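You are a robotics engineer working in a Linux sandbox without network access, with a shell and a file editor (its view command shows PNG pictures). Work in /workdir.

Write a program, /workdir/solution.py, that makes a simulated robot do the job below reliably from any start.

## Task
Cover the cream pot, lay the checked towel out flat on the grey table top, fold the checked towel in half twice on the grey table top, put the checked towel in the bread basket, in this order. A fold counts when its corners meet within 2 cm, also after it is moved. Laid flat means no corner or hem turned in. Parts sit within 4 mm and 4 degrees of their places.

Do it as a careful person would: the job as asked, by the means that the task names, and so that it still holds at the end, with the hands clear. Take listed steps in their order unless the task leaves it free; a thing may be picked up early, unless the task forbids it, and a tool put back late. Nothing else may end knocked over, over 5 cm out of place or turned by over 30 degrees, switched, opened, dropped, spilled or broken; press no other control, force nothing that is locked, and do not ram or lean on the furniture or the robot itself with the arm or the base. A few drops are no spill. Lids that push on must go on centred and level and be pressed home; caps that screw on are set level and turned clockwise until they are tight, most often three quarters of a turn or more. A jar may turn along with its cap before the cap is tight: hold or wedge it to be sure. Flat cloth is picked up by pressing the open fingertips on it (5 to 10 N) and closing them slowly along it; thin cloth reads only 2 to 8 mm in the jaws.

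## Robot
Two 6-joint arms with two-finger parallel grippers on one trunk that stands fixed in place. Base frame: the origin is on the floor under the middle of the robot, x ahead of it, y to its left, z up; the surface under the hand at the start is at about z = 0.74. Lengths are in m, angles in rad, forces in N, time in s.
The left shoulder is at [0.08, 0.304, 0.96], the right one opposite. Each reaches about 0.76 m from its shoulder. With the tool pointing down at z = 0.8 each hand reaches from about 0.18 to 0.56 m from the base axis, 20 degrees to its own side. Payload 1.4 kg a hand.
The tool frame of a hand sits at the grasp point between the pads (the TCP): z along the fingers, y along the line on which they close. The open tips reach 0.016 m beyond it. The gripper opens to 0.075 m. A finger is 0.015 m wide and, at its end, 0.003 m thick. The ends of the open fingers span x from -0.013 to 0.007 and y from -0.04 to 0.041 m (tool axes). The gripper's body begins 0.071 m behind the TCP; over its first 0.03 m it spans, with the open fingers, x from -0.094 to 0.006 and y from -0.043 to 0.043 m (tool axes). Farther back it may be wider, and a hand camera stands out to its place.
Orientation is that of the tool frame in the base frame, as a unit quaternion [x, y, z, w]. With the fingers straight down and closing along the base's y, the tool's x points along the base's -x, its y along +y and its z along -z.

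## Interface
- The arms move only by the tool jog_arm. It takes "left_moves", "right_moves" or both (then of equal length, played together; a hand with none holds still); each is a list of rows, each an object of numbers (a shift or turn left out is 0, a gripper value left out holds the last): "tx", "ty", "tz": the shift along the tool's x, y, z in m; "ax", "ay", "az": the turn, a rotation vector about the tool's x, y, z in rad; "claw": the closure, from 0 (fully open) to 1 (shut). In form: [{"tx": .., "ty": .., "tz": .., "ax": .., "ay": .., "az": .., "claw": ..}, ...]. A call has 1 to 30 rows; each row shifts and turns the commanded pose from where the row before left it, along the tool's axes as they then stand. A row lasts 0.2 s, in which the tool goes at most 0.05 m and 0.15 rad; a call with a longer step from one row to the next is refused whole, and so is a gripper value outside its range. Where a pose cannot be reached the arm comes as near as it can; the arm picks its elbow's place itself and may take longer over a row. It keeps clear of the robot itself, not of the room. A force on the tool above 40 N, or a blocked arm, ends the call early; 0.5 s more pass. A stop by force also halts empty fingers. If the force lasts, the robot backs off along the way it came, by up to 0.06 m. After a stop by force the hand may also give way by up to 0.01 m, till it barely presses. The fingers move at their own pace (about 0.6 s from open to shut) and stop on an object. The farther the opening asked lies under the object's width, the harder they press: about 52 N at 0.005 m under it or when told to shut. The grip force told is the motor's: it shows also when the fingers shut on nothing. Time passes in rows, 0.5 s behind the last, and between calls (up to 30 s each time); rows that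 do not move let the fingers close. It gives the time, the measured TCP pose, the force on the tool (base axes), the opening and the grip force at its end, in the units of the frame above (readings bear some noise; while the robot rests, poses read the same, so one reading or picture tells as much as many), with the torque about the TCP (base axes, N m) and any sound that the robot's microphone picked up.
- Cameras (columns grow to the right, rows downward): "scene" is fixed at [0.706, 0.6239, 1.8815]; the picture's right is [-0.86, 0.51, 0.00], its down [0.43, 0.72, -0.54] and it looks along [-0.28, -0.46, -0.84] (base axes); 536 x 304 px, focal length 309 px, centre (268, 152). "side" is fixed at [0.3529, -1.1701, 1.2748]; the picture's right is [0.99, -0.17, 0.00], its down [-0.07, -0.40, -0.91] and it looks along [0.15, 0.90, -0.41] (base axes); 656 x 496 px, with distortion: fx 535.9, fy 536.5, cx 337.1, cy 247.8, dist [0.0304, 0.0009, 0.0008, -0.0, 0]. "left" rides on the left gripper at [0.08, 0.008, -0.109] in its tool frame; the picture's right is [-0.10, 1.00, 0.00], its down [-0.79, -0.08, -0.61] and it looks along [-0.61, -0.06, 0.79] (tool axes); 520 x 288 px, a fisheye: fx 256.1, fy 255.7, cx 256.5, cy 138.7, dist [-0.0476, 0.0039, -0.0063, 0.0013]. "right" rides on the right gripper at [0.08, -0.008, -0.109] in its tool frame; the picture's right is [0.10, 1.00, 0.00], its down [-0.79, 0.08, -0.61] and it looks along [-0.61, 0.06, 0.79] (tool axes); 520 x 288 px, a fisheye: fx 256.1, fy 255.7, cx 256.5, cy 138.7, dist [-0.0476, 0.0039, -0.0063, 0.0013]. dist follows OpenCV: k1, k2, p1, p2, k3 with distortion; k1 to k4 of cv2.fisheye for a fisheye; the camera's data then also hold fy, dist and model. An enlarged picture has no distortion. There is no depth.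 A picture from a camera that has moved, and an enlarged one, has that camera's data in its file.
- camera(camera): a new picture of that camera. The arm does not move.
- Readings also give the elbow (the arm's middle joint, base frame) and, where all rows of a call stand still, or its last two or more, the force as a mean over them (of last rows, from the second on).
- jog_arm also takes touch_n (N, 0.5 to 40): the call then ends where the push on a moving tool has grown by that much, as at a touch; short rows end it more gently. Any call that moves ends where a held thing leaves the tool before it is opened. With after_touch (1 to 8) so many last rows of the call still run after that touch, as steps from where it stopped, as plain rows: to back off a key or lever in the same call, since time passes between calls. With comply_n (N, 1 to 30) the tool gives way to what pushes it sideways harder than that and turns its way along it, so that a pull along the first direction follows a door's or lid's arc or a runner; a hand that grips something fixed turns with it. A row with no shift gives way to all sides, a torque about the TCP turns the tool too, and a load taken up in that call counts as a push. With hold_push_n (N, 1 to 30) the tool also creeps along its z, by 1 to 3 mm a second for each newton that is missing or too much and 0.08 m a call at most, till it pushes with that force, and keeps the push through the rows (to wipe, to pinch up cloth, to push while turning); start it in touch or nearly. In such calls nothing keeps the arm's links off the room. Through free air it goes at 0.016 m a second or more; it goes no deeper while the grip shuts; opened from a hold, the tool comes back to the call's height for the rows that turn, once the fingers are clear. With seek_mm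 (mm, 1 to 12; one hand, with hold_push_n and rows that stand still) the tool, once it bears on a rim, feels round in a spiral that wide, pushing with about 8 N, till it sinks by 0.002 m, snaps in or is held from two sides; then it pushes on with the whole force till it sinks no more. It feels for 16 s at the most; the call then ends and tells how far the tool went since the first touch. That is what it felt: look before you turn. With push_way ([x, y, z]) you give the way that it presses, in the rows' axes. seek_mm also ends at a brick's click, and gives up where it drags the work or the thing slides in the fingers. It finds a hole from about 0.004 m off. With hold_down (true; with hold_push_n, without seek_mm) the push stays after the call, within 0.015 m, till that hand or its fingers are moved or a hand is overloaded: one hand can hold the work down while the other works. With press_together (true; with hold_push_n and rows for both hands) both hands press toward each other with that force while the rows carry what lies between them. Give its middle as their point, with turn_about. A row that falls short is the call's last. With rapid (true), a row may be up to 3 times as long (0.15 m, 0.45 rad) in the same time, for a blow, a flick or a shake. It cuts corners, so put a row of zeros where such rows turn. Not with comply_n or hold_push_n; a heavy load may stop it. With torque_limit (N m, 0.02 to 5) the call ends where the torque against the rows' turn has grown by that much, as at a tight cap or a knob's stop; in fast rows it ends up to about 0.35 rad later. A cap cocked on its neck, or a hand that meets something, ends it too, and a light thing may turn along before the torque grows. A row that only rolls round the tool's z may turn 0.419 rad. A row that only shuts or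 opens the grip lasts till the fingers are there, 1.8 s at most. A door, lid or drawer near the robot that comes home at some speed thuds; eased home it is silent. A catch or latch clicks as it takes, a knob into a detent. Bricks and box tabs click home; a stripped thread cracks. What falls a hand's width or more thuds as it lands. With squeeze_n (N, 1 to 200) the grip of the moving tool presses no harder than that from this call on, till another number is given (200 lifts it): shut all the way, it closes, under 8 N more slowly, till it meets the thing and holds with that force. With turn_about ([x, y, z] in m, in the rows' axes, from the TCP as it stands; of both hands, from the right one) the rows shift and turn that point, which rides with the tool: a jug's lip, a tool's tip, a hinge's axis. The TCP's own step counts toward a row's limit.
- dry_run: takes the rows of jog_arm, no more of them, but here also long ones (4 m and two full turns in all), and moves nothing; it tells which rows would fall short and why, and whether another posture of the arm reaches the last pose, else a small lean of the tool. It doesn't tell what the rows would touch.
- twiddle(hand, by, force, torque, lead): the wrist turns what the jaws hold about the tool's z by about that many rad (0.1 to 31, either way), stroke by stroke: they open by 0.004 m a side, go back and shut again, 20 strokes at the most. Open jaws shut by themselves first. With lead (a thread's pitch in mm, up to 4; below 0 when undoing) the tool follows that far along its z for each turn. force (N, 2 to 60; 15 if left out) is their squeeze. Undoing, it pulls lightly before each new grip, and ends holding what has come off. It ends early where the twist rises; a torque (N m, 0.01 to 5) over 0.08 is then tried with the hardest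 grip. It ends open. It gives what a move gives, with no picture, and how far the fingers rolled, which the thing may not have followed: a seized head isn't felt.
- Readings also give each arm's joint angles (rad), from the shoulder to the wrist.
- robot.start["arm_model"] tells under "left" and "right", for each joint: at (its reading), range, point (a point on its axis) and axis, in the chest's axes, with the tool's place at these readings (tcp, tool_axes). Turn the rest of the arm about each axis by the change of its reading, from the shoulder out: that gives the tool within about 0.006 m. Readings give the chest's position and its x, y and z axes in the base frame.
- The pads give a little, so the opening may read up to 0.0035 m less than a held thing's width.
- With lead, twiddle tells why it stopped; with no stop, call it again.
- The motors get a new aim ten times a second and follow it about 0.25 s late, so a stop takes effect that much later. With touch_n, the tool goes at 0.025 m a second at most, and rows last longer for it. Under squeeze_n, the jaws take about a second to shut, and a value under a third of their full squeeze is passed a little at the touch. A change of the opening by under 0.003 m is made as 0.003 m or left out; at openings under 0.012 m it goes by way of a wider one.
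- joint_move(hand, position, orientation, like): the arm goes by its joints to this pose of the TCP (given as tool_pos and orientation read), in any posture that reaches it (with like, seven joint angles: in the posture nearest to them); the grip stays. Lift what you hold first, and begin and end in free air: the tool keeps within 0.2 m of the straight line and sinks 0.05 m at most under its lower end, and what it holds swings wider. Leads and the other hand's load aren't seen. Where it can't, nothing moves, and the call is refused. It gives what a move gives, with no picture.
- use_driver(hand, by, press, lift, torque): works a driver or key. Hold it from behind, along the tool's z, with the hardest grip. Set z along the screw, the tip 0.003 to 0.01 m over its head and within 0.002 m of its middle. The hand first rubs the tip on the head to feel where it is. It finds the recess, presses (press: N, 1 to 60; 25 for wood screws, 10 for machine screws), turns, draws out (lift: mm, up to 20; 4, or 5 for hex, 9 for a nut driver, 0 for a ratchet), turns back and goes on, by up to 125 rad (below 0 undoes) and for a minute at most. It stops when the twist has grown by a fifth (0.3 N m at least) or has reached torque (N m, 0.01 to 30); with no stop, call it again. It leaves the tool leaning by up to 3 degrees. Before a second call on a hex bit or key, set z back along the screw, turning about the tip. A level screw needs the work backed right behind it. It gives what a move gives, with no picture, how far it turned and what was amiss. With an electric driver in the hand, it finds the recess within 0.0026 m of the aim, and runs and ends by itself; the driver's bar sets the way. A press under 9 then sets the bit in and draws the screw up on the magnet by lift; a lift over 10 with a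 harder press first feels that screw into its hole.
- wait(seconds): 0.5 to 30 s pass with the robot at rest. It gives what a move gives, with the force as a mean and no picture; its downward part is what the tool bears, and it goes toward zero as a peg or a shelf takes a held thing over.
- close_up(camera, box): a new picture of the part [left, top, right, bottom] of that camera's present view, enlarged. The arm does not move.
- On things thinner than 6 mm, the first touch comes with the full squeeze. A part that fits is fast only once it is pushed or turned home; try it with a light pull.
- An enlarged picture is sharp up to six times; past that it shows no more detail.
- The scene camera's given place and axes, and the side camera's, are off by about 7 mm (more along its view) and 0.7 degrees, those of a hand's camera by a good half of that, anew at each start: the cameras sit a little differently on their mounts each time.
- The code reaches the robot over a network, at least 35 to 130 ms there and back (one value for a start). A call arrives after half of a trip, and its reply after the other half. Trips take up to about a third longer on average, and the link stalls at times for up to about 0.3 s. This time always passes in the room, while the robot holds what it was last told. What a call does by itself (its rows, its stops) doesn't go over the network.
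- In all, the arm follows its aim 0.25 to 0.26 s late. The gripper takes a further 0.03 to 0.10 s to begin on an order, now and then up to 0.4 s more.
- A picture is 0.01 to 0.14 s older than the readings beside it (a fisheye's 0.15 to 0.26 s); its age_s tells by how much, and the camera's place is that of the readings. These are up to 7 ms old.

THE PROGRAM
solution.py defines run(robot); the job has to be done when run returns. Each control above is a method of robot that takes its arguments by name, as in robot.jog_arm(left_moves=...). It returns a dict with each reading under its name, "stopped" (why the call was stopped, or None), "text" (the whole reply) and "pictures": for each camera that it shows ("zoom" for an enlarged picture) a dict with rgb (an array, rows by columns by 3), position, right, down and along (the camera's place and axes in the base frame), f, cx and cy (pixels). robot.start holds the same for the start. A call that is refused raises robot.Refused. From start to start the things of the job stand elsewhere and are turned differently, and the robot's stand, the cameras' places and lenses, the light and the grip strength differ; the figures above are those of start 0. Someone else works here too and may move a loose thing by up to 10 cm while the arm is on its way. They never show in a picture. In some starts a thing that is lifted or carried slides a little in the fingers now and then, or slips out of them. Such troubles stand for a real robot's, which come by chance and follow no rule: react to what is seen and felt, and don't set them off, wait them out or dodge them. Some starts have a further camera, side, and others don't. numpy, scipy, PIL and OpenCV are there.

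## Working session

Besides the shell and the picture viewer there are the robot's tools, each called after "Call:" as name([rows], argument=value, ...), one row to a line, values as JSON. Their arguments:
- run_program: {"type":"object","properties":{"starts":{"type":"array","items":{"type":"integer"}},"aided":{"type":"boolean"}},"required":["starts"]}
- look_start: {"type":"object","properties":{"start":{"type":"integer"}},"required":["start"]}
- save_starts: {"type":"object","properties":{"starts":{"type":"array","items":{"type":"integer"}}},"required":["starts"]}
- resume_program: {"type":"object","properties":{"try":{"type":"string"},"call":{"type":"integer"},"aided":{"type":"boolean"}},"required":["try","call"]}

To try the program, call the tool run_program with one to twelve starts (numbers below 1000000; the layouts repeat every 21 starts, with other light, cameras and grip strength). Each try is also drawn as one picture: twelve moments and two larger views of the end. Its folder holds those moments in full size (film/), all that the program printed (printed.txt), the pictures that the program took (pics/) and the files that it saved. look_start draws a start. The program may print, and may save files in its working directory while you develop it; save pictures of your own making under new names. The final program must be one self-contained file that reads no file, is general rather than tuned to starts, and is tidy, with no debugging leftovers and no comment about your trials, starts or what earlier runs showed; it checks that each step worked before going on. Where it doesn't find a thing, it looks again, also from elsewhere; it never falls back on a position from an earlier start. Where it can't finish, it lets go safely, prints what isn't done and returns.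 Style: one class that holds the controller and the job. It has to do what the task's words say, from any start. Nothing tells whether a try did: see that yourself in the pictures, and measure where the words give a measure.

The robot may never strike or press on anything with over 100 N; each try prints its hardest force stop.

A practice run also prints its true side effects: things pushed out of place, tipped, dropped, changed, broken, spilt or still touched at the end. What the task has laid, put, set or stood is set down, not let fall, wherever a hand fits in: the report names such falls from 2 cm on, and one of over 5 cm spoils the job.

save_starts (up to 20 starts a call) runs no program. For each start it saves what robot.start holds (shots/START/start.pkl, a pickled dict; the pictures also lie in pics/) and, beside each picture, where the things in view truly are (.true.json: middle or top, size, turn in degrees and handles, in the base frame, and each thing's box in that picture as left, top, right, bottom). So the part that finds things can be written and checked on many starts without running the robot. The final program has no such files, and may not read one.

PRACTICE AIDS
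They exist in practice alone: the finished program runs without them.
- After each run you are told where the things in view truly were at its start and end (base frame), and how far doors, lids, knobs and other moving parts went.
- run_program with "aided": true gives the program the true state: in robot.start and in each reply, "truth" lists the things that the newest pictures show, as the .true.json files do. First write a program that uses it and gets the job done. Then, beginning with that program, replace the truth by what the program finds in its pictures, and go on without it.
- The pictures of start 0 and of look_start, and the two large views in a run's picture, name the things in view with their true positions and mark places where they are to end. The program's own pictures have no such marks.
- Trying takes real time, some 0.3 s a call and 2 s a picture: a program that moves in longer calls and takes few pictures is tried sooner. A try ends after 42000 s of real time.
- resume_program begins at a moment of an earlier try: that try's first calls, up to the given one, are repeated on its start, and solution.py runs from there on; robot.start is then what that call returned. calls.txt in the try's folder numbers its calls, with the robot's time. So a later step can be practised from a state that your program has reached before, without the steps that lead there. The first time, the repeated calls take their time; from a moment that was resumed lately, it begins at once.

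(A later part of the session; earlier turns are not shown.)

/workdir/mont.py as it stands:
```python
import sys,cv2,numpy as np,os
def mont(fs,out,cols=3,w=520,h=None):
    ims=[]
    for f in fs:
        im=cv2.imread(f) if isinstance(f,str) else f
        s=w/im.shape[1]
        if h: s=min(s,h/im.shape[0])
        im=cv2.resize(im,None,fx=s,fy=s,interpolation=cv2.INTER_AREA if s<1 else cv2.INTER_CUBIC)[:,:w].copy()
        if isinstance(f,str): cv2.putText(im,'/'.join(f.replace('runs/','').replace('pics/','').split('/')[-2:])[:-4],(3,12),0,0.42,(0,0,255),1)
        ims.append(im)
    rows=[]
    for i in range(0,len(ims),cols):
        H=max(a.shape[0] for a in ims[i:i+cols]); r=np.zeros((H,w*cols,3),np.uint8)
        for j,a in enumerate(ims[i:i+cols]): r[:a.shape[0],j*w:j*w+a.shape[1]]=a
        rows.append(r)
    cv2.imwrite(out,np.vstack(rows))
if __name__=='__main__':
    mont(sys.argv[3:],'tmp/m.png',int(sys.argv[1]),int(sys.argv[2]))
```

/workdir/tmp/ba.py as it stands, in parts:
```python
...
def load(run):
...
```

```bash
cd /workdir; cat src/40_towel.py src/50_fold.py
```

```text
    # ------------------------------------------------------------------ handling cloth

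    def grasp_place(self, hand, point, along):
        """The place on the table whose jaws close most nearly across a direction, with little lean."""
        outward = bearing(point - SHOULDER[hand][:2])
        choices = []
        for offset, flip, lean in itertools.product(np.arange(-12, 13) * 0.1, (0, np.pi), np.arange(-12, 19) * 0.05):
            roll = wrap(bearing(along) + flip + offset - outward)
            cost = abs(offset) + 0.7 * abs(lean) + 0.1 * abs(roll) + max(abs(roll) - 1.6, 0)
            choices.append((cost, outward + roll, lean))
        for _, heading, lean in sorted(choices):
            if all(self.orientation(hand, np.r_[point, TABLE_Z + height, heading, lean], 0) is not None
                   for height in (-0.035, 0.04)):
                return np.r_[point, TABLE_Z, heading, lean]
        raise RuntimeError(f"the {hand} hand cannot reach the towel at {point.round(2)}")

    def pinch(self, hand, place, width, draw=(0, 0)):
        """Press the open fingertips on the table at a place, shut them and lift. Tells whether they caught cloth.

        While the jaws shut the hand is drawn along their line, so that one finger stays and the other sweeps.
        """
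        closure, line = 1 - width / FULL_OPENING, across(way(place[3]))
        draw = np.r_[line * (line @ draw), 0]
        self.move({hand: [np.r_[place[:2], self.raised(hand)[2], place[3:]], place + [0, 0, 0.02, 0, 0]]}, claw=closure)
        self.settle([hand], 0.0025, 2)
        # The soft arm slides outward as it presses, so it aims a little toward its shoulder.
        self.lower(hand, np.r_[0.005 * unit(SHOULDER[hand][:2] - place[:2]), -0.03])
        position, axes = self.aimed[hand]
        shares = np.array([0, 0, 0.33, 0.67, 1, 1] if draw.any() else [0, 0, 1])
        claws = closure + (1 - closure) * (np.array([0, 0, 0, 0.33, 0.67, 1]) if draw.any() else shares)
        self.follow({hand: [(position + share * draw, axes) for share in shares]}, claws, hold_push_n=7,
                    push_way=(-UP @ axes).tolist())
        self.place[hand][:3] += draw
        try:
            self.move({hand: [place + np.r_[draw[:2], 0.05, 0, 0]]}, pace=0.02)
        except RuntimeError:
            return False
        return self.holds(hand)

    def holds(self, hand):
        return 0.0011 < self.opening(hand) < 0.018

    def check_hold(self, hands):
        if not all(self.holds(hand) for hand in hands):
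            raise RuntimeError("the towel has slipped from the jaws")

    def corner_pinch(self, hand, corner, grip):
        """The place, the opening and the draw with which a corner is pinched."""
        kind, inset = grip
        if kind == "D":
            return self.grasp_place(hand, corner.tip + inset * corner.inward, corner.inward), min(2 * inset + 0.01, 0.072), (0, 0)
        half = (inset + 0.008) / 2
        return self.grasp_place(hand, corner.tip + (inset - half) * corner.inward, across(corner.inward)), 2 * half, half * corner.inward

    def take_corner(self, hand, corner, grip=("D", INSET)):
        """Look at a corner from close by and pinch it."""
        for grip in (grip, ("D", 0.023), ("D", 0.03)):
            place = self.corner_pinch(hand, corner, grip)[0]
            self.move({hand: [self.raised(hand), place + [0, 0, 0.13, 0, 0]]}, claw=0, rest=2)
            found = self.towel_in([self.look(hand, WIDE_BOX)]).corners
            found = [seen for seen in found if norm(seen.tip - corner.tip) < 0.05]
            corner = min(found, key=lambda seen: norm(seen.tip - corner.tip), default=corner)
            caught = self.pinch(hand, *self.corner_pinch(hand, corner, grip))
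            self.note("pinched", hand, grip, caught, round(self.opening(hand), 4))
            if caught:
                self.grips[hand] = grip
                return corner
        raise RuntimeError("the jaws do not catch the corner")

    def take_hem(self, hem, grip=("D", INSET)):
        """Pinch both corners of a hem, the first giving slack for the second."""
        first = max(HANDS, key=lambda hand: norm(hem.corners[hand].tip - SHOULDER[hand][:2]))
        second = OTHER[first]
        self.take_corner(first, hem.corners[first], grip)
        slack = 0.025 * unit(hem.corners[second].tip - hem.corners[first].tip)
        self.move({first: [np.r_[self.place[first][:2] + slack, TABLE_Z + 0.03, self.place[first][3:]]]})
        self.take_corner(second, hem.corners[second], grip)
        self.check_hold(HANDS)

    def let_go(self, outward, style=(0.008, 0.045, 0), floor=TABLE_Z):
        """Set the cloth down where it is held, open the jaws, draw them off it and take them up."""
        height, gap, comb = style
        self.move({hand: [np.r_[self.place[hand][:2], floor + height, self.place[hand][3:]]] for hand in outward}, pace=0.03)
        self.settle(outward, 0.004, 1)
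        self.note("setting", *outward)
        self.grip(outward, gap)
        off = {hand: self.place[hand] + np.r_[comb * outward[hand], 0, 0, 0] for hand in outward}
        for hand, place in off.items():
            place[0] = max(place[0], min(self.place[hand][0], 0.2))
        self.move({hand: [place, place + [0, 0, 0.03, 0, 0], place + [0, 0, 0.1, 0, 0]] for hand, place in off.items()}, pace=0.02)

    def recover(self):
        """After a setback: set down on the table what the hands hold, and take them clear."""
        for hand in HANDS:
            if self.holds(hand):
                ahead, aside = np.clip(self.on_table(self.place[hand]), [-0.2, self.centre - 0.2], [-0.14, self.centre + 0.15])
                self.move({hand: [self.raised(hand), self.station(hand, ahead, aside, 0.06)]})
                self.let_go({hand: np.zeros(2)}, (0.02, 0.06, 0))
            self.park(hand)

    # ------------------------------------------------------------------ laying the towel out flat

    def plumb_place(self, hand):
        """The place from which a hand lets the towel hang clear of the table."""
        point = np.array([min(0.4, self.table_middle[0] - 0.12), -0.0 * SIDE[hand] + 0.06 * SIDE[hand]])
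        return np.r_[point, TABLE_Z + 0.68, bearing(point - SHOULDER[hand][:2]), 1.0]

    def take_lowest(self, hand):
        """Grasp in the air the lowest corner of the towel, which hangs from the other hand."""
        line = self.place[OTHER[hand]][:2]
        outward = bearing(line - SHOULDER[hand][:2])
        self.move({hand: [np.r_[line - 0.2 * way(outward - 0.5 * SIDE[hand]), 1.0, outward - 0.5 * SIDE[hand], 0.7]]}, claw=0, rest=3)
        self.look(hand)
        tip = self.true_tip(hand)
        for swing in (-0.5, 0.15):
            heading = outward + swing * SIDE[hand]
            self.move({hand: [np.r_[tip[:2] - 0.13 * way(heading), tip[2] + 0.04, heading, 0.85]]}, rest=3)
            self.look(hand)
            tip = self.true_tip(hand)
        heading = bearing(tip[:2] - SHOULDER[hand][:2])
        for _ in range(2):
            self.move({hand: [np.r_[tip[:2] - 0.055 * way(heading), tip[2] + 0.022, heading, 1.3]]}, rest=2)
            self.look(hand)
            tip, before = self.true_tip(hand), tip
            if norm(tip - before) < 0.01:
                break
        self.move({hand: [np.r_[tip[:2] + 0.02 * way(heading), tip[2] + 0.022, heading, 1.4]]}, pace=0.025)
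        self.settle([hand], 0.004, 1)
        self.look(hand, WIDE_BOX)
        self.grip([hand], 0)
        self.note("air", hand, round(self.opening(hand), 4), self.fingertips(hand) - self.true_tip(hand))
        self.check_hold([hand])

    def pass_over(self, hand):
        """Raise the corner that a hand holds, while the other comes down and lets go."""
        giver, top = OTHER[hand], self.plumb_place(hand)
        length = norm(self.place[hand][:3] - self.place[giver][:3])
        low = np.r_[top[:2] + [0, 0.17 * SIDE[giver]], top[2] - 0.8 * np.sqrt(length**2 - 0.17**2), self.place[giver][3], 0.6]
        level = (self.place[hand][2] + self.place[giver][2]) / 2 + 0.05
        self.move({hand: [np.r_[top[:2] + [0, 0.05 * SIDE[hand]], level, top[3:]], top],
                   giver: [np.r_[low[:2], level, low[3:]], low]}, pace=0.04)
        self.grip([giver], FULL_OPENING)
        self.move({giver: [low - np.r_[0.1 * way(low[3] - 0.5 * SIDE[giver]), 0, 0, 0]]})
        self.check_hold([hand])

    def stretch(self, ahead, centre, height, heading, least, most):
        """Hang the towel between the hands and draw them apart till it is taut. Returns how far apart they are."""
        def places(apart):
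            return {hand: self.station(hand, ahead, centre + apart / 2 * SIDE[hand], height, heading * SIDE[hand]) for hand in HANDS}

        ends = places(least)
        midway = {hand: (self.place[hand] + ends[hand]) / 2 for hand in HANDS}
        for place in midway.values():
            place[2] = max(place[2], TABLE_Z + 0.24)
        self.move({hand: [midway[hand], ends[hand]] for hand in HANDS}, pace=0.04)
        try:
            self.move({hand: [place] for hand, place in places(most).items()}, pace=0.012, touch_n=7)
        except RuntimeError:
            pass
        self.check_hold(HANDS)
        apart = norm(self.fingertips("left") - self.fingertips("right"))
        self.note("stretched", round(apart, 3), self.state["left_force"], self.state["right_force"])
        return apart

    def lay(self, centre, apart, heading, course):
        """Carry the towel, hanging between both hands, through (ahead, height) pairs."""
        routes = {hand: [self.station(hand, ahead, centre + apart / 2 * SIDE[hand], height, heading * SIDE[hand])
                         for ahead, height in course] for hand in HANDS}
        self.move({hand: routes[hand][:1] for hand in HANDS}, pace=0.035, rest=4)
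        self.check_hold(HANDS)
        self.note("hanging")
        self.move({hand: routes[hand][1:] for hand in HANDS}, pace=0.025, rest=1)
        self.check_hold(HANDS)

    def open_up(self, towel):
        """From a heap to both corners of a long hem, by way of the lowest corners and the diagonal."""
        middle = towel.points.mean(0)
        hand = "left" if middle[1] > -0.02 else "right"
        self.park(OTHER[hand])
        depth = ndimage.distance_transform_edt(towel.mask)[towel.mask] * CELL
        points = towel.points[depth > min(0.035, 0.8 * depth.max())]
        for side in (-0.1, 0.1, 0):
            point = points[norm(points - middle - [0.03, side]).argmin()]
            if self.pinch(hand, self.grasp_place(hand, point, point - SHOULDER[hand][:2]), 0.06):
                break
        self.check_hold([hand])
        self.move({hand: [self.place[hand] + [-0.02, 0, 0.2, 0, 0], self.plumb_place(hand)]})
        self.take_lowest(OTHER[hand])
        self.pass_over(OTHER[hand])
        self.take_lowest(hand)
        centre = np.clip(self.on_table(np.array([0.4, 0.0]))[1], self.basket_edge + 0.32, 0.28)
        apart = self.stretch(-0.1, centre, 0.36, -1.0, 0.43, 0.6) - 0.025
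        end = max(-0.29, self.on_table(np.array([0.24, 0.0]))[0])
        self.lay(centre, apart, -0.35, [(0.0, 0.33), (0.0, 0.3), (-0.17, 0.17), (end, 0.05)])
        towel = self.towel_in([self.look(hand) for hand in HANDS])
        zone = self.spot(end + 0.11, centre) + np.outer(np.linspace(-0.04, 0.04, 9), across(way(self.table_turn)))
        weave = on_map(towel.weave * towel.mask, zone).mean() * np.exp(-4j * self.table_turn)
        free = "right" if weave.imag > 0 else "left"
        self.note("shot", "weave", round(abs(weave), 2), round(np.degrees(np.angle(weave))), free)
        self.let_go({free: across(way(self.table_turn)) * SIDE[free]}, (0.025, 0.05, 0.02))
        towel = self.overlook([free], centre)
        apex = self.spot(end + 0.24, centre + 0.1 * SIDE[free])
        ahead = unit(apex - self.spot(end, centre))
        near = towel.points[norm(towel.points - apex) < 0.13]
        tip = near[(near @ ahead).argmax()]
        self.note("apex", apex, tip)
        self.take_corner(free, SimpleNamespace(tip=tip, inward=unit(towel.points[norm(towel.points - tip) < 0.04].mean(0) - tip)), ("D", 0.024))

    def long_hems(self, towel):
        """Pairs of corners between which a long hem lies on top, the likeliest first."""
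        hems = []
        for pair in itertools.combinations(towel.corners, 2):
            left, right = sorted(pair, key=lambda corner: -self.on_table(corner.tip)[1])
            length, along = norm(left.tip - right.tip), unit(left.tip - right.tip)
            inward = across(along) * np.sign(across(along) @ (left.inward + right.inward))
            strip = np.linspace(left.tip - 0.04 * along, right.tip + 0.04 * along, 30) + 0.025 * inward
            aligned = (on_map(towel.weave * towel.mask, strip) * np.exp(-4j * bearing(along))).real.mean()
            score = aligned - 4 * abs(length - TOWEL_LONG) + 0.15 * (left.likeness + right.likeness)
            if TOWEL_LONG - 0.11 < length < TOWEL_LONG + 0.025 and abs(along @ way(self.table_turn)) < 0.85:
                hems.append(SimpleNamespace(score=score, corners={"left": left, "right": right}, length=length,
                                            far=inward @ way(self.table_turn) < 0,
                                            clean=aligned > 0.55 and min(left.likeness, right.likeness) > 0.55))
        return sorted(hems, key=lambda hem: -hem.score)

    def spread(self, away, style):
        """Let the towel hang from the long hem that is held and lay it out, away from the robot or toward it."""
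        heading = np.clip(self.place["left"][3] - self.place["right"][3], -1.5, 1.5) / 2
        apart = self.stretch(-0.13, self.centre, 0.38, heading, 0.37, 0.48) - 0.012
        nearest = self.on_table(np.array([0.205, 0.0]))[0]
        if away and nearest < -0.33:
            start = max(nearest, -0.385)
            self.lay(self.centre, apart, heading, [(start + 0.02, 0.36), (start, 0.34), (start + 0.08, 0.27), (-0.07, 0.06), (-0.03, 0.03)])
        else:
            away, end = False, max(nearest - 0.02, -0.315)
            self.lay(self.centre, apart, min(heading, 0), [(0.02, 0.38), (0.02, 0.345), (-0.07, 0.275), (end + 0.04, 0.06), (end, 0.03)])
        forward = way(self.table_turn)
        self.let_go({hand: unit(forward * (1 if away else -1) + across(forward) * SIDE[hand]) for hand in HANDS}, style)

    def is_flat(self, towel):
        box, gaps = self.rectangle_of(towel)
        sides = np.sort(norm(box[1:3] - box[:2]))
        self.note("flat?", round(towel.area, 3), sides, gaps, self.on_table(box)[:, 0])
        return towel.area > 0.96 and gaps.max() < 0.014 and (abs(sides - [TOWEL_SHORT, TOWEL_LONG]) < 0.02).all()

    # ------------------------------------------------------------------ folding the towel and putting it away

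    def frame_of(self, towel):
        """The middle of the rectangle round the towel, and the steps from there to its far and its left side."""
        box = self.rectangle_of(towel)[0]
        ahead, aside = sorted((box[1:3] - box[:2]) / 2, key=lambda step: -abs(unit(step) @ way(self.table_turn)))
        return box.mean(0), ahead * np.sign(ahead @ way(self.table_turn)), aside * np.sign(aside @ across(way(self.table_turn)))

    def fold_lengthwise(self, towel, grip, style):
        """Bring the far corners over onto the near ones."""
        middle, ahead, aside = self.frame_of(towel)
        forward, left = unit(ahead), unit(aside)
        corners = {hand: SimpleNamespace(tip=middle + ahead + aside * SIDE[hand], inward=-unit(forward + left * SIDE[hand]))
                   for hand in HANDS}
        self.take_hem(SimpleNamespace(corners=corners), grip)
        offsets, headings = {}, {}
        for hand in HANDS:
            kind, inset = self.grips[hand]
            offsets[hand] = (0.7 * inset - 0.004) * forward - (1.1 if kind == "D" else 0.8) * inset * left * SIDE[hand]
            headings[hand] = self.place[hand][3] if kind == "D" else -1.65 * SIDE[hand]
        bases = {hand: middle - ahead + aside * SIDE[hand] for hand in HANDS}
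        for hand in HANDS:
            bases[hand] = min((corner.tip for corner in towel.corners), key=lambda tip: norm(tip - bases[hand]))
            outward = bearing(bases[hand] - SHOULDER[hand][:2])
            headings[hand] = outward + np.clip(headings[hand] - outward, -1.7, 1.7)
        pull = max(0.24 - min(base[0] for base in bases.values()), 0)

        def places(back, height, share):
            return {hand: np.r_[bases[hand] + offsets[hand] + back * forward, TABLE_Z + height,
                                self.place[hand][3] * (1 - share) + headings[hand] * share, 0] for hand in HANDS}

        course = [places(0.25, 0.07, 0), places(0.15, 0.14, 0.5)]
        if pull > 0.02:
            course = [places(0.28, 0.08, 0), places(0.2 + pull, 0.15, 0.2), places(0.15 + pull, 0.15, 0.5)]
        course.append(places(0.04 + pull, 0.065, 1))
        self.move({hand: [step[hand] for step in course] for hand in HANDS}, pace=0.025, rest=2)
        self.check_hold(HANDS)
        self.note("shot", "mid fold")
        for hand in HANDS:
            bases[hand] = self.true_corner(bases[hand] + pull * forward, hand)
        self.move({hand: [place] for hand, place in places(0, 0.03, 1).items()}, pace=0.02)
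        self.check_hold(HANDS)
        self.let_go({hand: unit(left * SIDE[hand] - forward) for hand in HANDS}, style, TABLE_Z + 0.002)

    def take_end(self, hand, towel, side, share, depth=0.032, draw=1):
        """Pinch all layers at the towel's left or right end, sweeping them up with one finger."""
        middle, ahead, aside = self.frame_of(towel)
        self.park(OTHER[hand])
        inward, half = -side * unit(aside), (depth + 0.012) / 2
        edge = middle + side * aside + share * ahead
        strip = towel.points[abs((towel.points - edge) @ unit(ahead)) < 0.012]
        edge = edge + inward * ((strip - edge) @ inward).min()
        place = self.grasp_place(hand, edge + (depth - half) * inward, ahead)
        self.move({hand: [self.raised(hand), place + [0, 0, 0.13, 0, 0]]})
        caught = self.pinch(hand, place, 2 * half, draw * half * inward)
        self.note("pinched", hand, "end", caught, round(self.opening(hand), 4))
        if not caught:
            raise RuntimeError("the jaws do not catch the towel's end")

    def fold_across(self, towel, share, depth, draw, pace, style):
        """Bring the left end over onto the right one."""
        middle, ahead, aside = self.frame_of(towel)
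        self.take_end("left", towel, 1, share, depth, draw)
        left, heading = unit(aside), self.place["left"][3]
        end = middle - aside + share * ahead + (depth - 0.01) * left
        course = [np.r_[end + back * left, TABLE_Z + height, heading, 0]
                  for back, height in ((0.36, 0.09), (0.21, 0.18), (0.08, 0.12), (0.02, 0.06), (0, 0.035))]
        if pace < 0.04:
            self.move({"left": course[:3]}, pace=pace)
            self.note("shot2", "ears")
            course = course[3:]
        self.move({"left": course}, pace=pace)
        self.check_hold(["left"])
        self.note("shot2", "down")
        self.let_go({"left": -left}, style, TABLE_Z + 0.005)

    def put_in_basket(self, towel, share, depth, style):
        """Carry the folded towel by its open end, and lay it along the basket."""
        self.take_end("right", towel, -1, share, depth)
        aside = share * 0.075
        courses = [[np.r_[self.basket[:2] + step * way(heading), TABLE_Z + height, self.basket[2] - np.pi / 2, 0]
                    for step, height in ((-0.14, 0.3), (-0.14, 0.245), (-0.06, 0.185), (0.085, 0.04), (0.085, 0.01))]
                   for heading in (self.basket[2], self.basket[2] + np.pi)]
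        course = min(courses, key=lambda course: max(self.tilt_needed("right", place) for place in course))
        course = [place + np.r_[aside * way(place[3]), 0, 0, 0] for place in course]
        here = self.place["right"]
        self.move({"right": [np.r_[here[:2] + 0.06 * across(way(self.table_turn)), TABLE_Z + 0.15, here[3:]],
                             np.r_[here[:2] + 0.12 * across(way(self.table_turn)) + [0.03, 0], TABLE_Z + 0.3, here[3:]]]}, pace=0.03)
        self.note("shot2", "lifted")
        self.move({"right": course[:1]}, pace=0.03, rest=5)
        self.check_hold(["right"])
        self.note("shot2", "over basket")
        self.move({"right": course[1:-1]}, pace=0.02)
        self.let_go({"right": unit(course[-1][:2] - course[0][:2])}, (style[0], style[1], min(style[2], 0.02)), TABLE_Z + 0.01)
        self.park("right")
```

```bash
cd /workdir; cat tmp/base.py tmp/e2.py tmp/k2.py dev.py
```

```text
def aided_lid(J):
    R=J.robot; th=R.th; h='left'
    def at(p,dz,lean=None):
        hd=bearing(np.array(p[:2])-SHOULDER[h][:2]); P=np.r_[p[:2],p[2]+dz,hd,0]
        if lean is None:
            a=J.orientation(h,P+[0,0,0.03,0,0]); lean=np.arccos(-a[2,2])
        P[4]=lean; return P
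    lid=np.array(th['sour cream lid']['centre']); pot=np.array(th['sour cream pot']['centre'])
    lean=max(at(lid,0)[4],at(pot,0.07)[4],0.25)
    def zoom(P):
        v=J.look(h); u=project(v,P); d=70*0.2/norm(P-v['position']); u=np.clip(u,d,[520-d,288-d]); return J.look(h,[int(u[0]-d),int(u[1]-d),int(u[0]+d),int(u[1]+d)])
    for p in (pot,lid):
        for back,side,up in ((0.07,0.07,0.14),(0.07,-0.07,0.14),(0.07,0,0.09)):
            P=at(p,up,lean*0.6); P[:2]-=back*way(P[3])+side*across(way(P[3])); J.move({h:[P]},rest=2,claw=0); zoom(p)
    lid=np.array(th['sour cream lid']['centre'])
    P=at(lid,0.012,lean); z=J.orientation(h,P)[:,2]; P[:3]+=z*0.007
    J.move({h:[P-np.r_[z*0.035,0,0]]},claw=0.3); J.settle([h]); zoom(lid); J.move({h:[P]},pace=0.015); J.settle([h],0.0015)
    J.grip([h],0,squeeze_n=25); R.say('lid grip',J.opening(h),J.fingertips(h)-P[:3])
    J.lift([h],0.10,pace=0.03,rest=2); J.look(h,[170,90,340,230]); R.say(th['sour cream lid'],J.fingertips(h))
    off=J.fingertips(h)-np.array(th['sour cream lid']['centre']); hd0=J.place[h][3]; pot=np.array(th['sour cream pot']['centre'])
    Q=at(np.r_[pot[:2],0.803+0.012],0.03,lean); Q[:3]+=turn(UP*(Q[3]-hd0))@off
    J.move({h:[Q]},pace=0.03); J.settle([h],0.001); J.look(h,[150,40,360,230]); R.say(th['sour cream lid'],pot)
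    J.lower(h,-0.018*UP); J.settle([h],0.001); J.look(h,[150,40,360,230]); R.say(th['sour cream lid'],J.state['left_force'])
    J.lower(h,-0.018*UP); J.look(h,[150,40,360,230]); R.say(th['sour cream lid'],J.state['left_force'])
    J.grip([h],0.05,squeeze_n=200); J.move({h:[J.place[h]-np.r_[z*0.04,0,0],at(pot,0.14,lean*0.6)-np.r_[0.07*way(Q[3]),0,0,0]]},rest=2,claw=0); zoom(pot); R.say('lid end',th['sour cream lid'],pot)
def setup(R,survey=True,lid=True):
    J=TowelJob(R); th=R.th
    def note(*a):
        R.say(*a)
        if a[0] in('hanging','laid','TROUBLE','length','shot'):
            dev_zoom(J,'scene',at_height(J.spot(-0.17,J.centre),0.8),0.4); R.towel()
    J.note=note
    if survey: J.survey()
    T=th['grey table top']; J.table_middle=np.array(T['top'][:2]); J.table_turn=np.radians(T['yaw']+90)
    if lid:
        J.park('right')
        try: aided_lid(J)
        except RuntimeError as e: R.say('LID',e); J.grip(['left'],0.07,squeeze_n=200); J.park('left')
    J.pot=np.array(th['sour cream pot']['centre'])
    B=th['basket']; a=np.radians(B['yaw']+90)-J.table_turn; J.basket_edge=J.on_table(np.array(B['top']))[1]+abs(np.sin(a))*0.15+np.cos(a)*0.1175
    J.basket=np.r_[B['top'][:2],np.radians(B['yaw']+90)]; J.centre=np.clip(-T['top'][1],0.26,0.345)
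    return J
def gaps(R,tag,pairs):
    C=R.towel(); R.say('GAP',tag,[(C[a]-C[b])*1000 for a,b in pairs])
def experiment(R):
    tilted=R.th['sour cream lid']['tilt']!=0
    J=setup(R,lid=not tilted); c=J.on_table(np.array(R.th['checked towel']['centre']))
    if tilted:
        old=J.hidden; lid=np.array(R.th['sour cream lid']['centre'])
        def hidden(view):
            m=old(view); ring=lid[:2]+0.042*way(np.linspace(0,6.3,16)).T; px=project(view,np.vstack([at_height(ring,0.74),at_height(ring,0.785)]))
            if abs(px).max()<2000: cv2.fillConvexPoly(m,cv2.convexHull(px.astype(np.int32)),1)
            return m
        J.hidden=hidden
    J.park('right'); towel=J.overlook(['left'],c[1]-0.05)
    try: towel=J.flatten(towel); R.say('FLAT')
    except RuntimeError as e:
        R.say('NOT FLAT',e); towel=J.overlook()
        if towel.area<0.85: return
    J.fold_lengthwise(towel); towel=J.overlook(); J.note('shot'); gaps(R,1,((0,3),(1,2)))
    J.fold_across(towel); towel=J.overlook(); J.note('shot'); gaps(R,2,((0,3),(1,2),(0,1),(2,3)))
    J.put_in_basket(towel); dev_zoom(J,'scene',at_height(J.basket,0.75),0.22); gaps(R,3,((0,3),(1,2),(0,1),(2,3)))
"""kinematic walk-through of the stations with a fake robot"""
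import sys; sys.path.insert(0,'.')
from dev import *
L=log('009_start6'); N=types.SimpleNamespace
for s in range(21):
    if s==3: continue
    J=job(L[0][2]); th=truth(s); T=th['grey table top']; B=th['basket']; J.table_middle=np.array(T['top'][:2]); J.pot=np.r_[J.spot(.05,.305),.775]
    J.basket=np.r_[B['top'][:2],np.radians(B['yaw']+90)]; a=J.basket[2]; J.basket_edge=J.on_table(J.basket)[1]+abs(np.sin(a))*0.15+np.cos(a)*0.1175; J.centre=np.clip(-T['top'][1],0.26,0.345)
    J.follow=lambda *a,**k:None; J.settle=lambda *a,**k:None; J.holds=lambda h:True; J.note=lambda *a:None; J.look=lambda *a:None
    C=lambda x,y,a:N(tip=J.spot(x,y),inward=S.way(a),likeness=1)
    def rectangle(x0,x1,y0,y1):
        T_=J.on_table(S.GRID); m=(T_[...,0]>x0)&(T_[...,0]<x1)&(T_[...,1]>y0)&(T_[...,1]<y1)
        return N(mask=m,points=S.GRID[m],corners=[C(x1,y1,-2.36),C(x1,y0,2.36),C(x0,y1,-.78),C(x0,y0,.78)])
    c=J.centre; flat=rectangle(-.338,-.008,c-.235,c+.235); x0=max(-.338,.21-T['top'][0]); bad=[]
    def t(name,seen,f):
        J.towel_in=lambda v:seen; J.place={h:np.r_[0.3,.42*S.SIDE[h],1.02,0,.2] for h in S.HANDS}
        try: f()
        except RuntimeError as e: bad.append(f'{name}: {e}')
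    heap=rectangle(-.24,-.06,.35,.53); t('shake',heap,lambda:J.shake_out(heap)); t('look',flat,lambda:J.overlook())
    tail=N(corners=[C(-.19,.1-T['top'][1],-1.57)]); t('diag',tail,lambda:J.open_diagonal(tail.corners[0]))
    near=rectangle(max(-.338,.19-T['top'][0]),-.008,c-.235,c+.235)
    for far in (0,1):
        for clean in (0,1): t(f'spread{far}{clean}',near,lambda:J.spread(N(far=far,clean=clean,corners=dict(zip(S.HANDS,near.corners[2-2*far:])))))
    t('fold1',flat,lambda:J.fold_lengthwise(flat)); t('fold2',flat,lambda:J.fold_across(rectangle(x0,x0+.17,c-.235,c+.235))); t('basket',flat,lambda:J.put_in_basket(rectangle(x0,x0+.17,c-.235,c)))
    print(s,T['top'][:2],bad)
"""offline helpers"""
import glob,pickle,json,sys,os,types,numpy as np,cv2
from mont import mont
np.set_printoptions(precision=4,suppress=True,linewidth=200)
def source(): return ''.join(open(f).read() for f in sorted(glob.glob('/workdir/src/[0-9]*.py')))
S=types.ModuleType('S'); open('/workdir/tmp/cur.py','w').write(source()); exec(compile(source(),'/workdir/tmp/cur.py','exec'),S.__dict__)
def log(run): return pickle.load(open(f'/workdir/runs/{run}/log.pkl','rb'))
def job(start): return S.TowelJob(types.SimpleNamespace(start=start,Refused=ValueError))
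def truth(s):
    th={}
    for f in glob.glob(f'/workdir/shots/{s%21}/pics/*.true.json')+glob.glob(f'/workdir/shots/{s%21+21}/pics/*.true.json'):
        for t in json.load(open(f))['things']: th[t['name']]=t
    return th
def rect(c,size,yaw,z):
    a=np.radians(yaw); R=np.array([[np.cos(a),-np.sin(a)],[np.sin(a),np.cos(a)]])
    C=np.array([[-1,-1],[1,-1],[1,1],[-1,1],[-1,-1]])*np.array(size[:2])/2@R.T+c[:2]
    P=np.vstack([np.linspace(C[i],C[i+1],40) for i in range(4)]); return np.c_[P,np.full(len(P),z)]
def draw(v,pts=(),k=1,col=(0,0,255),r=1,im=None):
    if im is None: im=cv2.resize(v['rgb'][...,::-1],None,fx=k,fy=k,interpolation=cv2.INTER_CUBIC).copy()
    for P in pts:
        for u in S.project(v,np.reshape(P,(-1,3))):
            if abs(u).max()<1e4: cv2.circle(im,(int((u[0]+.5)*k),int((u[1]+.5)*k)),r,col,-1)
    return im
def outlines(th):
    a=np.linspace(0,6.3,40); c=th['sour cream pot']['centre']; T=th['grey table top']; B=th['basket']; Sb=th['serving board']
    return np.c_[c[0]+.037*np.cos(a),c[1]+.037*np.sin(a),a*0+.803],rect(T['top'],T['size'],T['yaw'],.74),rect(B['top'],[.235,.305],B['yaw']+90,.785),rect(Sb['centre'],Sb['size'],Sb['yaw'],.748)
def replay(run):
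    """job with calibration and all views {call: view}"""
    L=log(run); J=job(L[0][2]); V={}
    for i,(n,k,r) in enumerate(L):
        if 'left_tool_pos' in r: J.state=r
        if n in('camera','close_up'): V[i]=J.view_of(k['camera'],r['pictures'].get('zoom') or r['pictures'][k['camera']])
    f=f'/workdir/runs/{run}/cal.pkl'
    if os.path.exists(f): J.joint_error,J.base_error,J.mount=pickle.load(open(f,'rb'))
    else:
        J.calibrate([v for v in V.values() if v['camera'] in S.HANDS and v.get('model')=='fisheye'][:12]); pickle.dump((J.joint_error,J.base_error,J.mount),open(f,'wb'))
    for v in V.values():
        if v['camera'] in S.HANDS: J.locate(v)
    return J,V,L
def heat(x,lo,hi): return cv2.applyColorMap(np.clip((np.nan_to_num(x,nan=lo)-lo)/(hi-lo)*255,0,255).astype(np.uint8),cv2.COLORMAP_JET)
def show_towel(t,k=2,pts=(),box=None,dots=()):
    im=np.clip(np.exp(t.colours)*140,0,255).astype(np.uint8)[...,::-1]*t.seen[...,None]
    c=t.points.mean(0); lo,hi=(np.array([c[0]-.23,c[1]-.33]),np.array([c[0]+.23,c[1]+.33])) if box is None else map(np.array,box)
    i0=np.maximum(((lo-S.GRID[0,0])/S.CELL).astype(int),0); i1=((hi-S.GRID[0,0])/S.CELL).astype(int)
    cut=lambda a:cv2.resize(a[i0[0]:i1[0],i0[1]:i1[1]],None,fx=k,fy=k,interpolation=cv2.INTER_LINEAR)
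    im=cut(im.astype(np.uint8)).copy(); m=cut(t.mask.astype(np.uint8)*255)>127; im[m^S.ndimage.binary_erosion(m)]=(0,255,255)
    px=lambda p:tuple((((np.array(p[:2])-S.GRID[0,0])/S.CELL-i0+.5)*k).astype(int)[::-1].tolist())
    for c in t.corners: cv2.circle(im,px(c.tip),4,(0,0,255),1); cv2.line(im,px(c.tip),px(c.tip+c.inward*.025),(0,0,255),2)
    for p in pts: cv2.drawMarker(im,px(p),(0,255,0),cv2.MARKER_TILTED_CROSS,9,2)
    for p in dots: cv2.circle(im,px(p),4,(255,0,255),-1)
    return im[::-1,::-1].copy()
def scene_job(run):
    J,V,L=replay(run); th={}
    for n,k,r in L:
        for t in r.get('truth',[]): th.setdefault(t['name'],t)
    T=th['grey table top']; J.table_middle=np.array(T['top'][:2]); J.table_turn=np.radians(T['yaw']+90)
    if 'sour cream pot' in th: J.pot=np.array(th['sour cream pot']['centre'])
    B=th['basket']; J.basket=np.r_[B['top'][:2],np.radians(B['yaw']+90)]; J.centre=np.clip(-T['top'][1],0.26,0.345)
    return J,V,L
def corners_at(L,i):
    for n,k,r in L[i::-1]:
        for t in r.get('truth',[]):
            if t['name']=='checked towel': return np.array(t['own_corners'])
    return []
def towel_at(J,V,L,i,**k):
    """map from the hand views that end at or just before call i"""
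    j=max(q for q in V if q<=i and V[q]['camera'] in S.HANDS); vs=[V[j]]+([V[j-1]] if j-1 in V and V[j-1]['camera'] in S.HANDS else [])
    t=J.towel_in(vs); return t,corners_at(L,j)
def label(im,s): cv2.putText(im,s,(3,14),0,0.5,(0,255,0),1); return im
```

```bash
cd /workdir; ls runs | tail -30; ls runs/010_start10 runs/010_start10/film; cat tmp/sub.py tmp/p4.py tmp/z.py mont.py; python3 - <<'E'
import json,glob
print(json.dumps(json.load(open(glob.glob('/workdir/shots/0/pics/*scene.true.json')[0])),indent=0)[:3000].replace('\n',' '))
E
```

```text
007_start1
007_start12
007_start13
007_start6
007_start7
007_start8
007_start9
008_start0
009_start0
009_start1
009_start12
009_start15
009_start16
009_start2
009_start4
009_start6
010_start0
010_start1
010_start10
010_start12
010_start13
010_start15
010_start16
010_start2
010_start4
010_start6
010_start7
010_start8
011_start10
012_start6
runs/010_start10:
cal.pkl
calls.txt
film
film.png
log.pkl
out.txt
pics
printed.txt
solution.py

runs/010_start10/film:
00_0s.png
01_28s.png
02_44s.png
03_66s.png
04_95s.png
05_119s.png
06_146s.png
07_184s.png
08_234s.png
09_291s.png
10_351s.png
11_427s.png
def sub(f,a,b):
    f='/workdir/src/'+f; s=open(f).read(); assert s.count(a)==1,(f,s.count(a),a); open(f,'w').write(s.replace(a,b))
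def method(f,name,new):
    """replace a method (with decorators) by new text"""
    import re
    f='/workdir/src/'+f; s=open(f).read()
    m=re.search(r'(    @staticmethod\n)?    def '+name+r'\(.*?\n(?=    def |    @|    # ---|\Z)',s,re.S); assert m,name
    open(f,'w').write(s[:m.start()]+(new.strip('\n')+'\n\n' if new.strip() else '')+s[m.end():])
import sys; sys.path.insert(0,'.')
from dev import *
ims=[]; cols=int(sys.argv[2])
for a in sys.argv[3:]:
    s,ii=a.split(':'); J,V,L=scene_job(f'{sys.argv[1]}_start{s}')
    for i in ii.split(','):
        try:
            t,C=towel_at(J,V,L,int(i)); ims.append(label(show_towel(t,pts=C),f'{s}:{i} a={t.area:.2f}'))
        except RuntimeError as e: print(s,i,e)
mont(ims,'tmp/m.png',cols,1560//cols)
"""raw pictures: z.py RUN COLS s:calls (a call means the latest picture at or before it)"""
import sys; sys.path.insert(0,'.')
from dev import *
ims=[]; cols=int(sys.argv[2])
for a in sys.argv[3:]:
    s,ii=a.split(':'); L=log(f'{sys.argv[1]}_start{s}')
    for i in map(int,ii.split(',')):
        j=max(q for q in range(1,i+1) if L[q][0] in('camera','close_up')); P=L[j][2]['pictures']; p=P.get('zoom') or P[L[j][1]['camera']]
        im=p['rgb'][...,::-1].copy(); ims.append(label(im,f"{s}:{j} {L[j][1]['camera']}"))
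os.path.exists('tmp/m.png') and os.remove('tmp/m.png'); mont(ims,'tmp/m.png',cols,1560//cols)
import sys,cv2,numpy as np,os
def mont(fs,out,cols=3,w=520,h=None):
    ims=[]
    for f in fs:
        im=cv2.imread(f) if isinstance(f,str) else f
        s=w/im.shape[1]
        if h: s=min(s,h/im.shape[0])
        im=cv2.resize(im,None,fx=s,fy=s,interpolation=cv2.INTER_AREA if s<1 else cv2.INTER_CUBIC)[:,:w].copy()
        if isinstance(f,str): cv2.putText(im,'/'.join(f.replace('runs/','').replace('pics/','').split('/')[-2:])[:-4],(3,12),0,0.42,(0,0,255),1)
        ims.append(im)
    rows=[]
    for i in range(0,len(ims),cols):
        H=max(a.shape[0] for a in ims[i:i+cols]); r=np.zeros((H,w*cols,3),np.uint8)
        for j,a in enumerate(ims[i:i+cols]): r[:a.shape[0],j*w:j*w+a.shape[1]]=a
        rows.append(r)
    cv2.imwrite(out,np.vstack(rows))
if __name__=='__main__':
    mont(sys.argv[3:],'tmp/m.png',int(sys.argv[1]),int(sys.argv[2]))
{ "time_s": 0.0, "things": [ { "name": "sour cream lid", "centre": [ 0.564, 0.436, 0.765 ], "size": [ 0.074, 0.074, 0.038 ], "yaw": 175.0, "tilt": 13, "foot_top_z": [ 0.737, 0.792 ], "box": [ 262, 255, 283, 278 ] }, { "name": "checked towel", "centre": [ 0.34, 0.402, 0.764 ], "corners": [ [ 0.261, 0.333, 0.741 ], [ 0.42, 0.313, 0.755 ], [ 0.455, 0.452, 0.77 ], [ 0.264, 0.504, 0.761 ] ], "top_z": 0.813, "own_corners": [ [ 0.261, 0.333, 0.741 ], [ 0.258, 0.469, 0.741 ], [ 0.307, 0.421, 0.779 ], [ 0.361, 0.315, 0.741 ] ], "lies_open": 0.23, "box": [ 287, 203, 353, 255 ] }, { "name": "grey table top", "top": [ 0.485, -0.025, 0.74 ], "size": [ 1.19, 0.69 ], "yaw": -90.0 }, { "name": "basket", "top": [ 0.345, -0.363, 0.745 ], "size": [ 0.225, 0.295 ], "yaw": -99.0 }, { "name": "sour cream pot", "centre": [ 0.535, 0.28, 0.775 ], "size": [ 0.074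, 0.074, 0.055 ], "yaw": -90.0, "tilt": 0, "foot_top_z": [ 0.748, 0.803 ], "box": [ 247, 212, 268, 235 ] }, { "name": "serving board", "centre": [ 0.535, 0.33, 0.744 ], "size": [ 0.19, 0.094, 0.008 ], "yaw": -90.0, "tilt": 0, "foot_top_z": [ 0.74, 0.748 ], "box": [ 242, 212, 288, 261 ] }, { "name": "bread basket", "centre": [ 0.345, -0.363, 0.762 ], "size": [ 0.235, 0.305, 0.045 ], "yaw": -99.0, "tilt": 0, "foot_top_z": [ 0.74, 0.785 ], "box": [ 190, 68, 262, 123 ] } ] }
```

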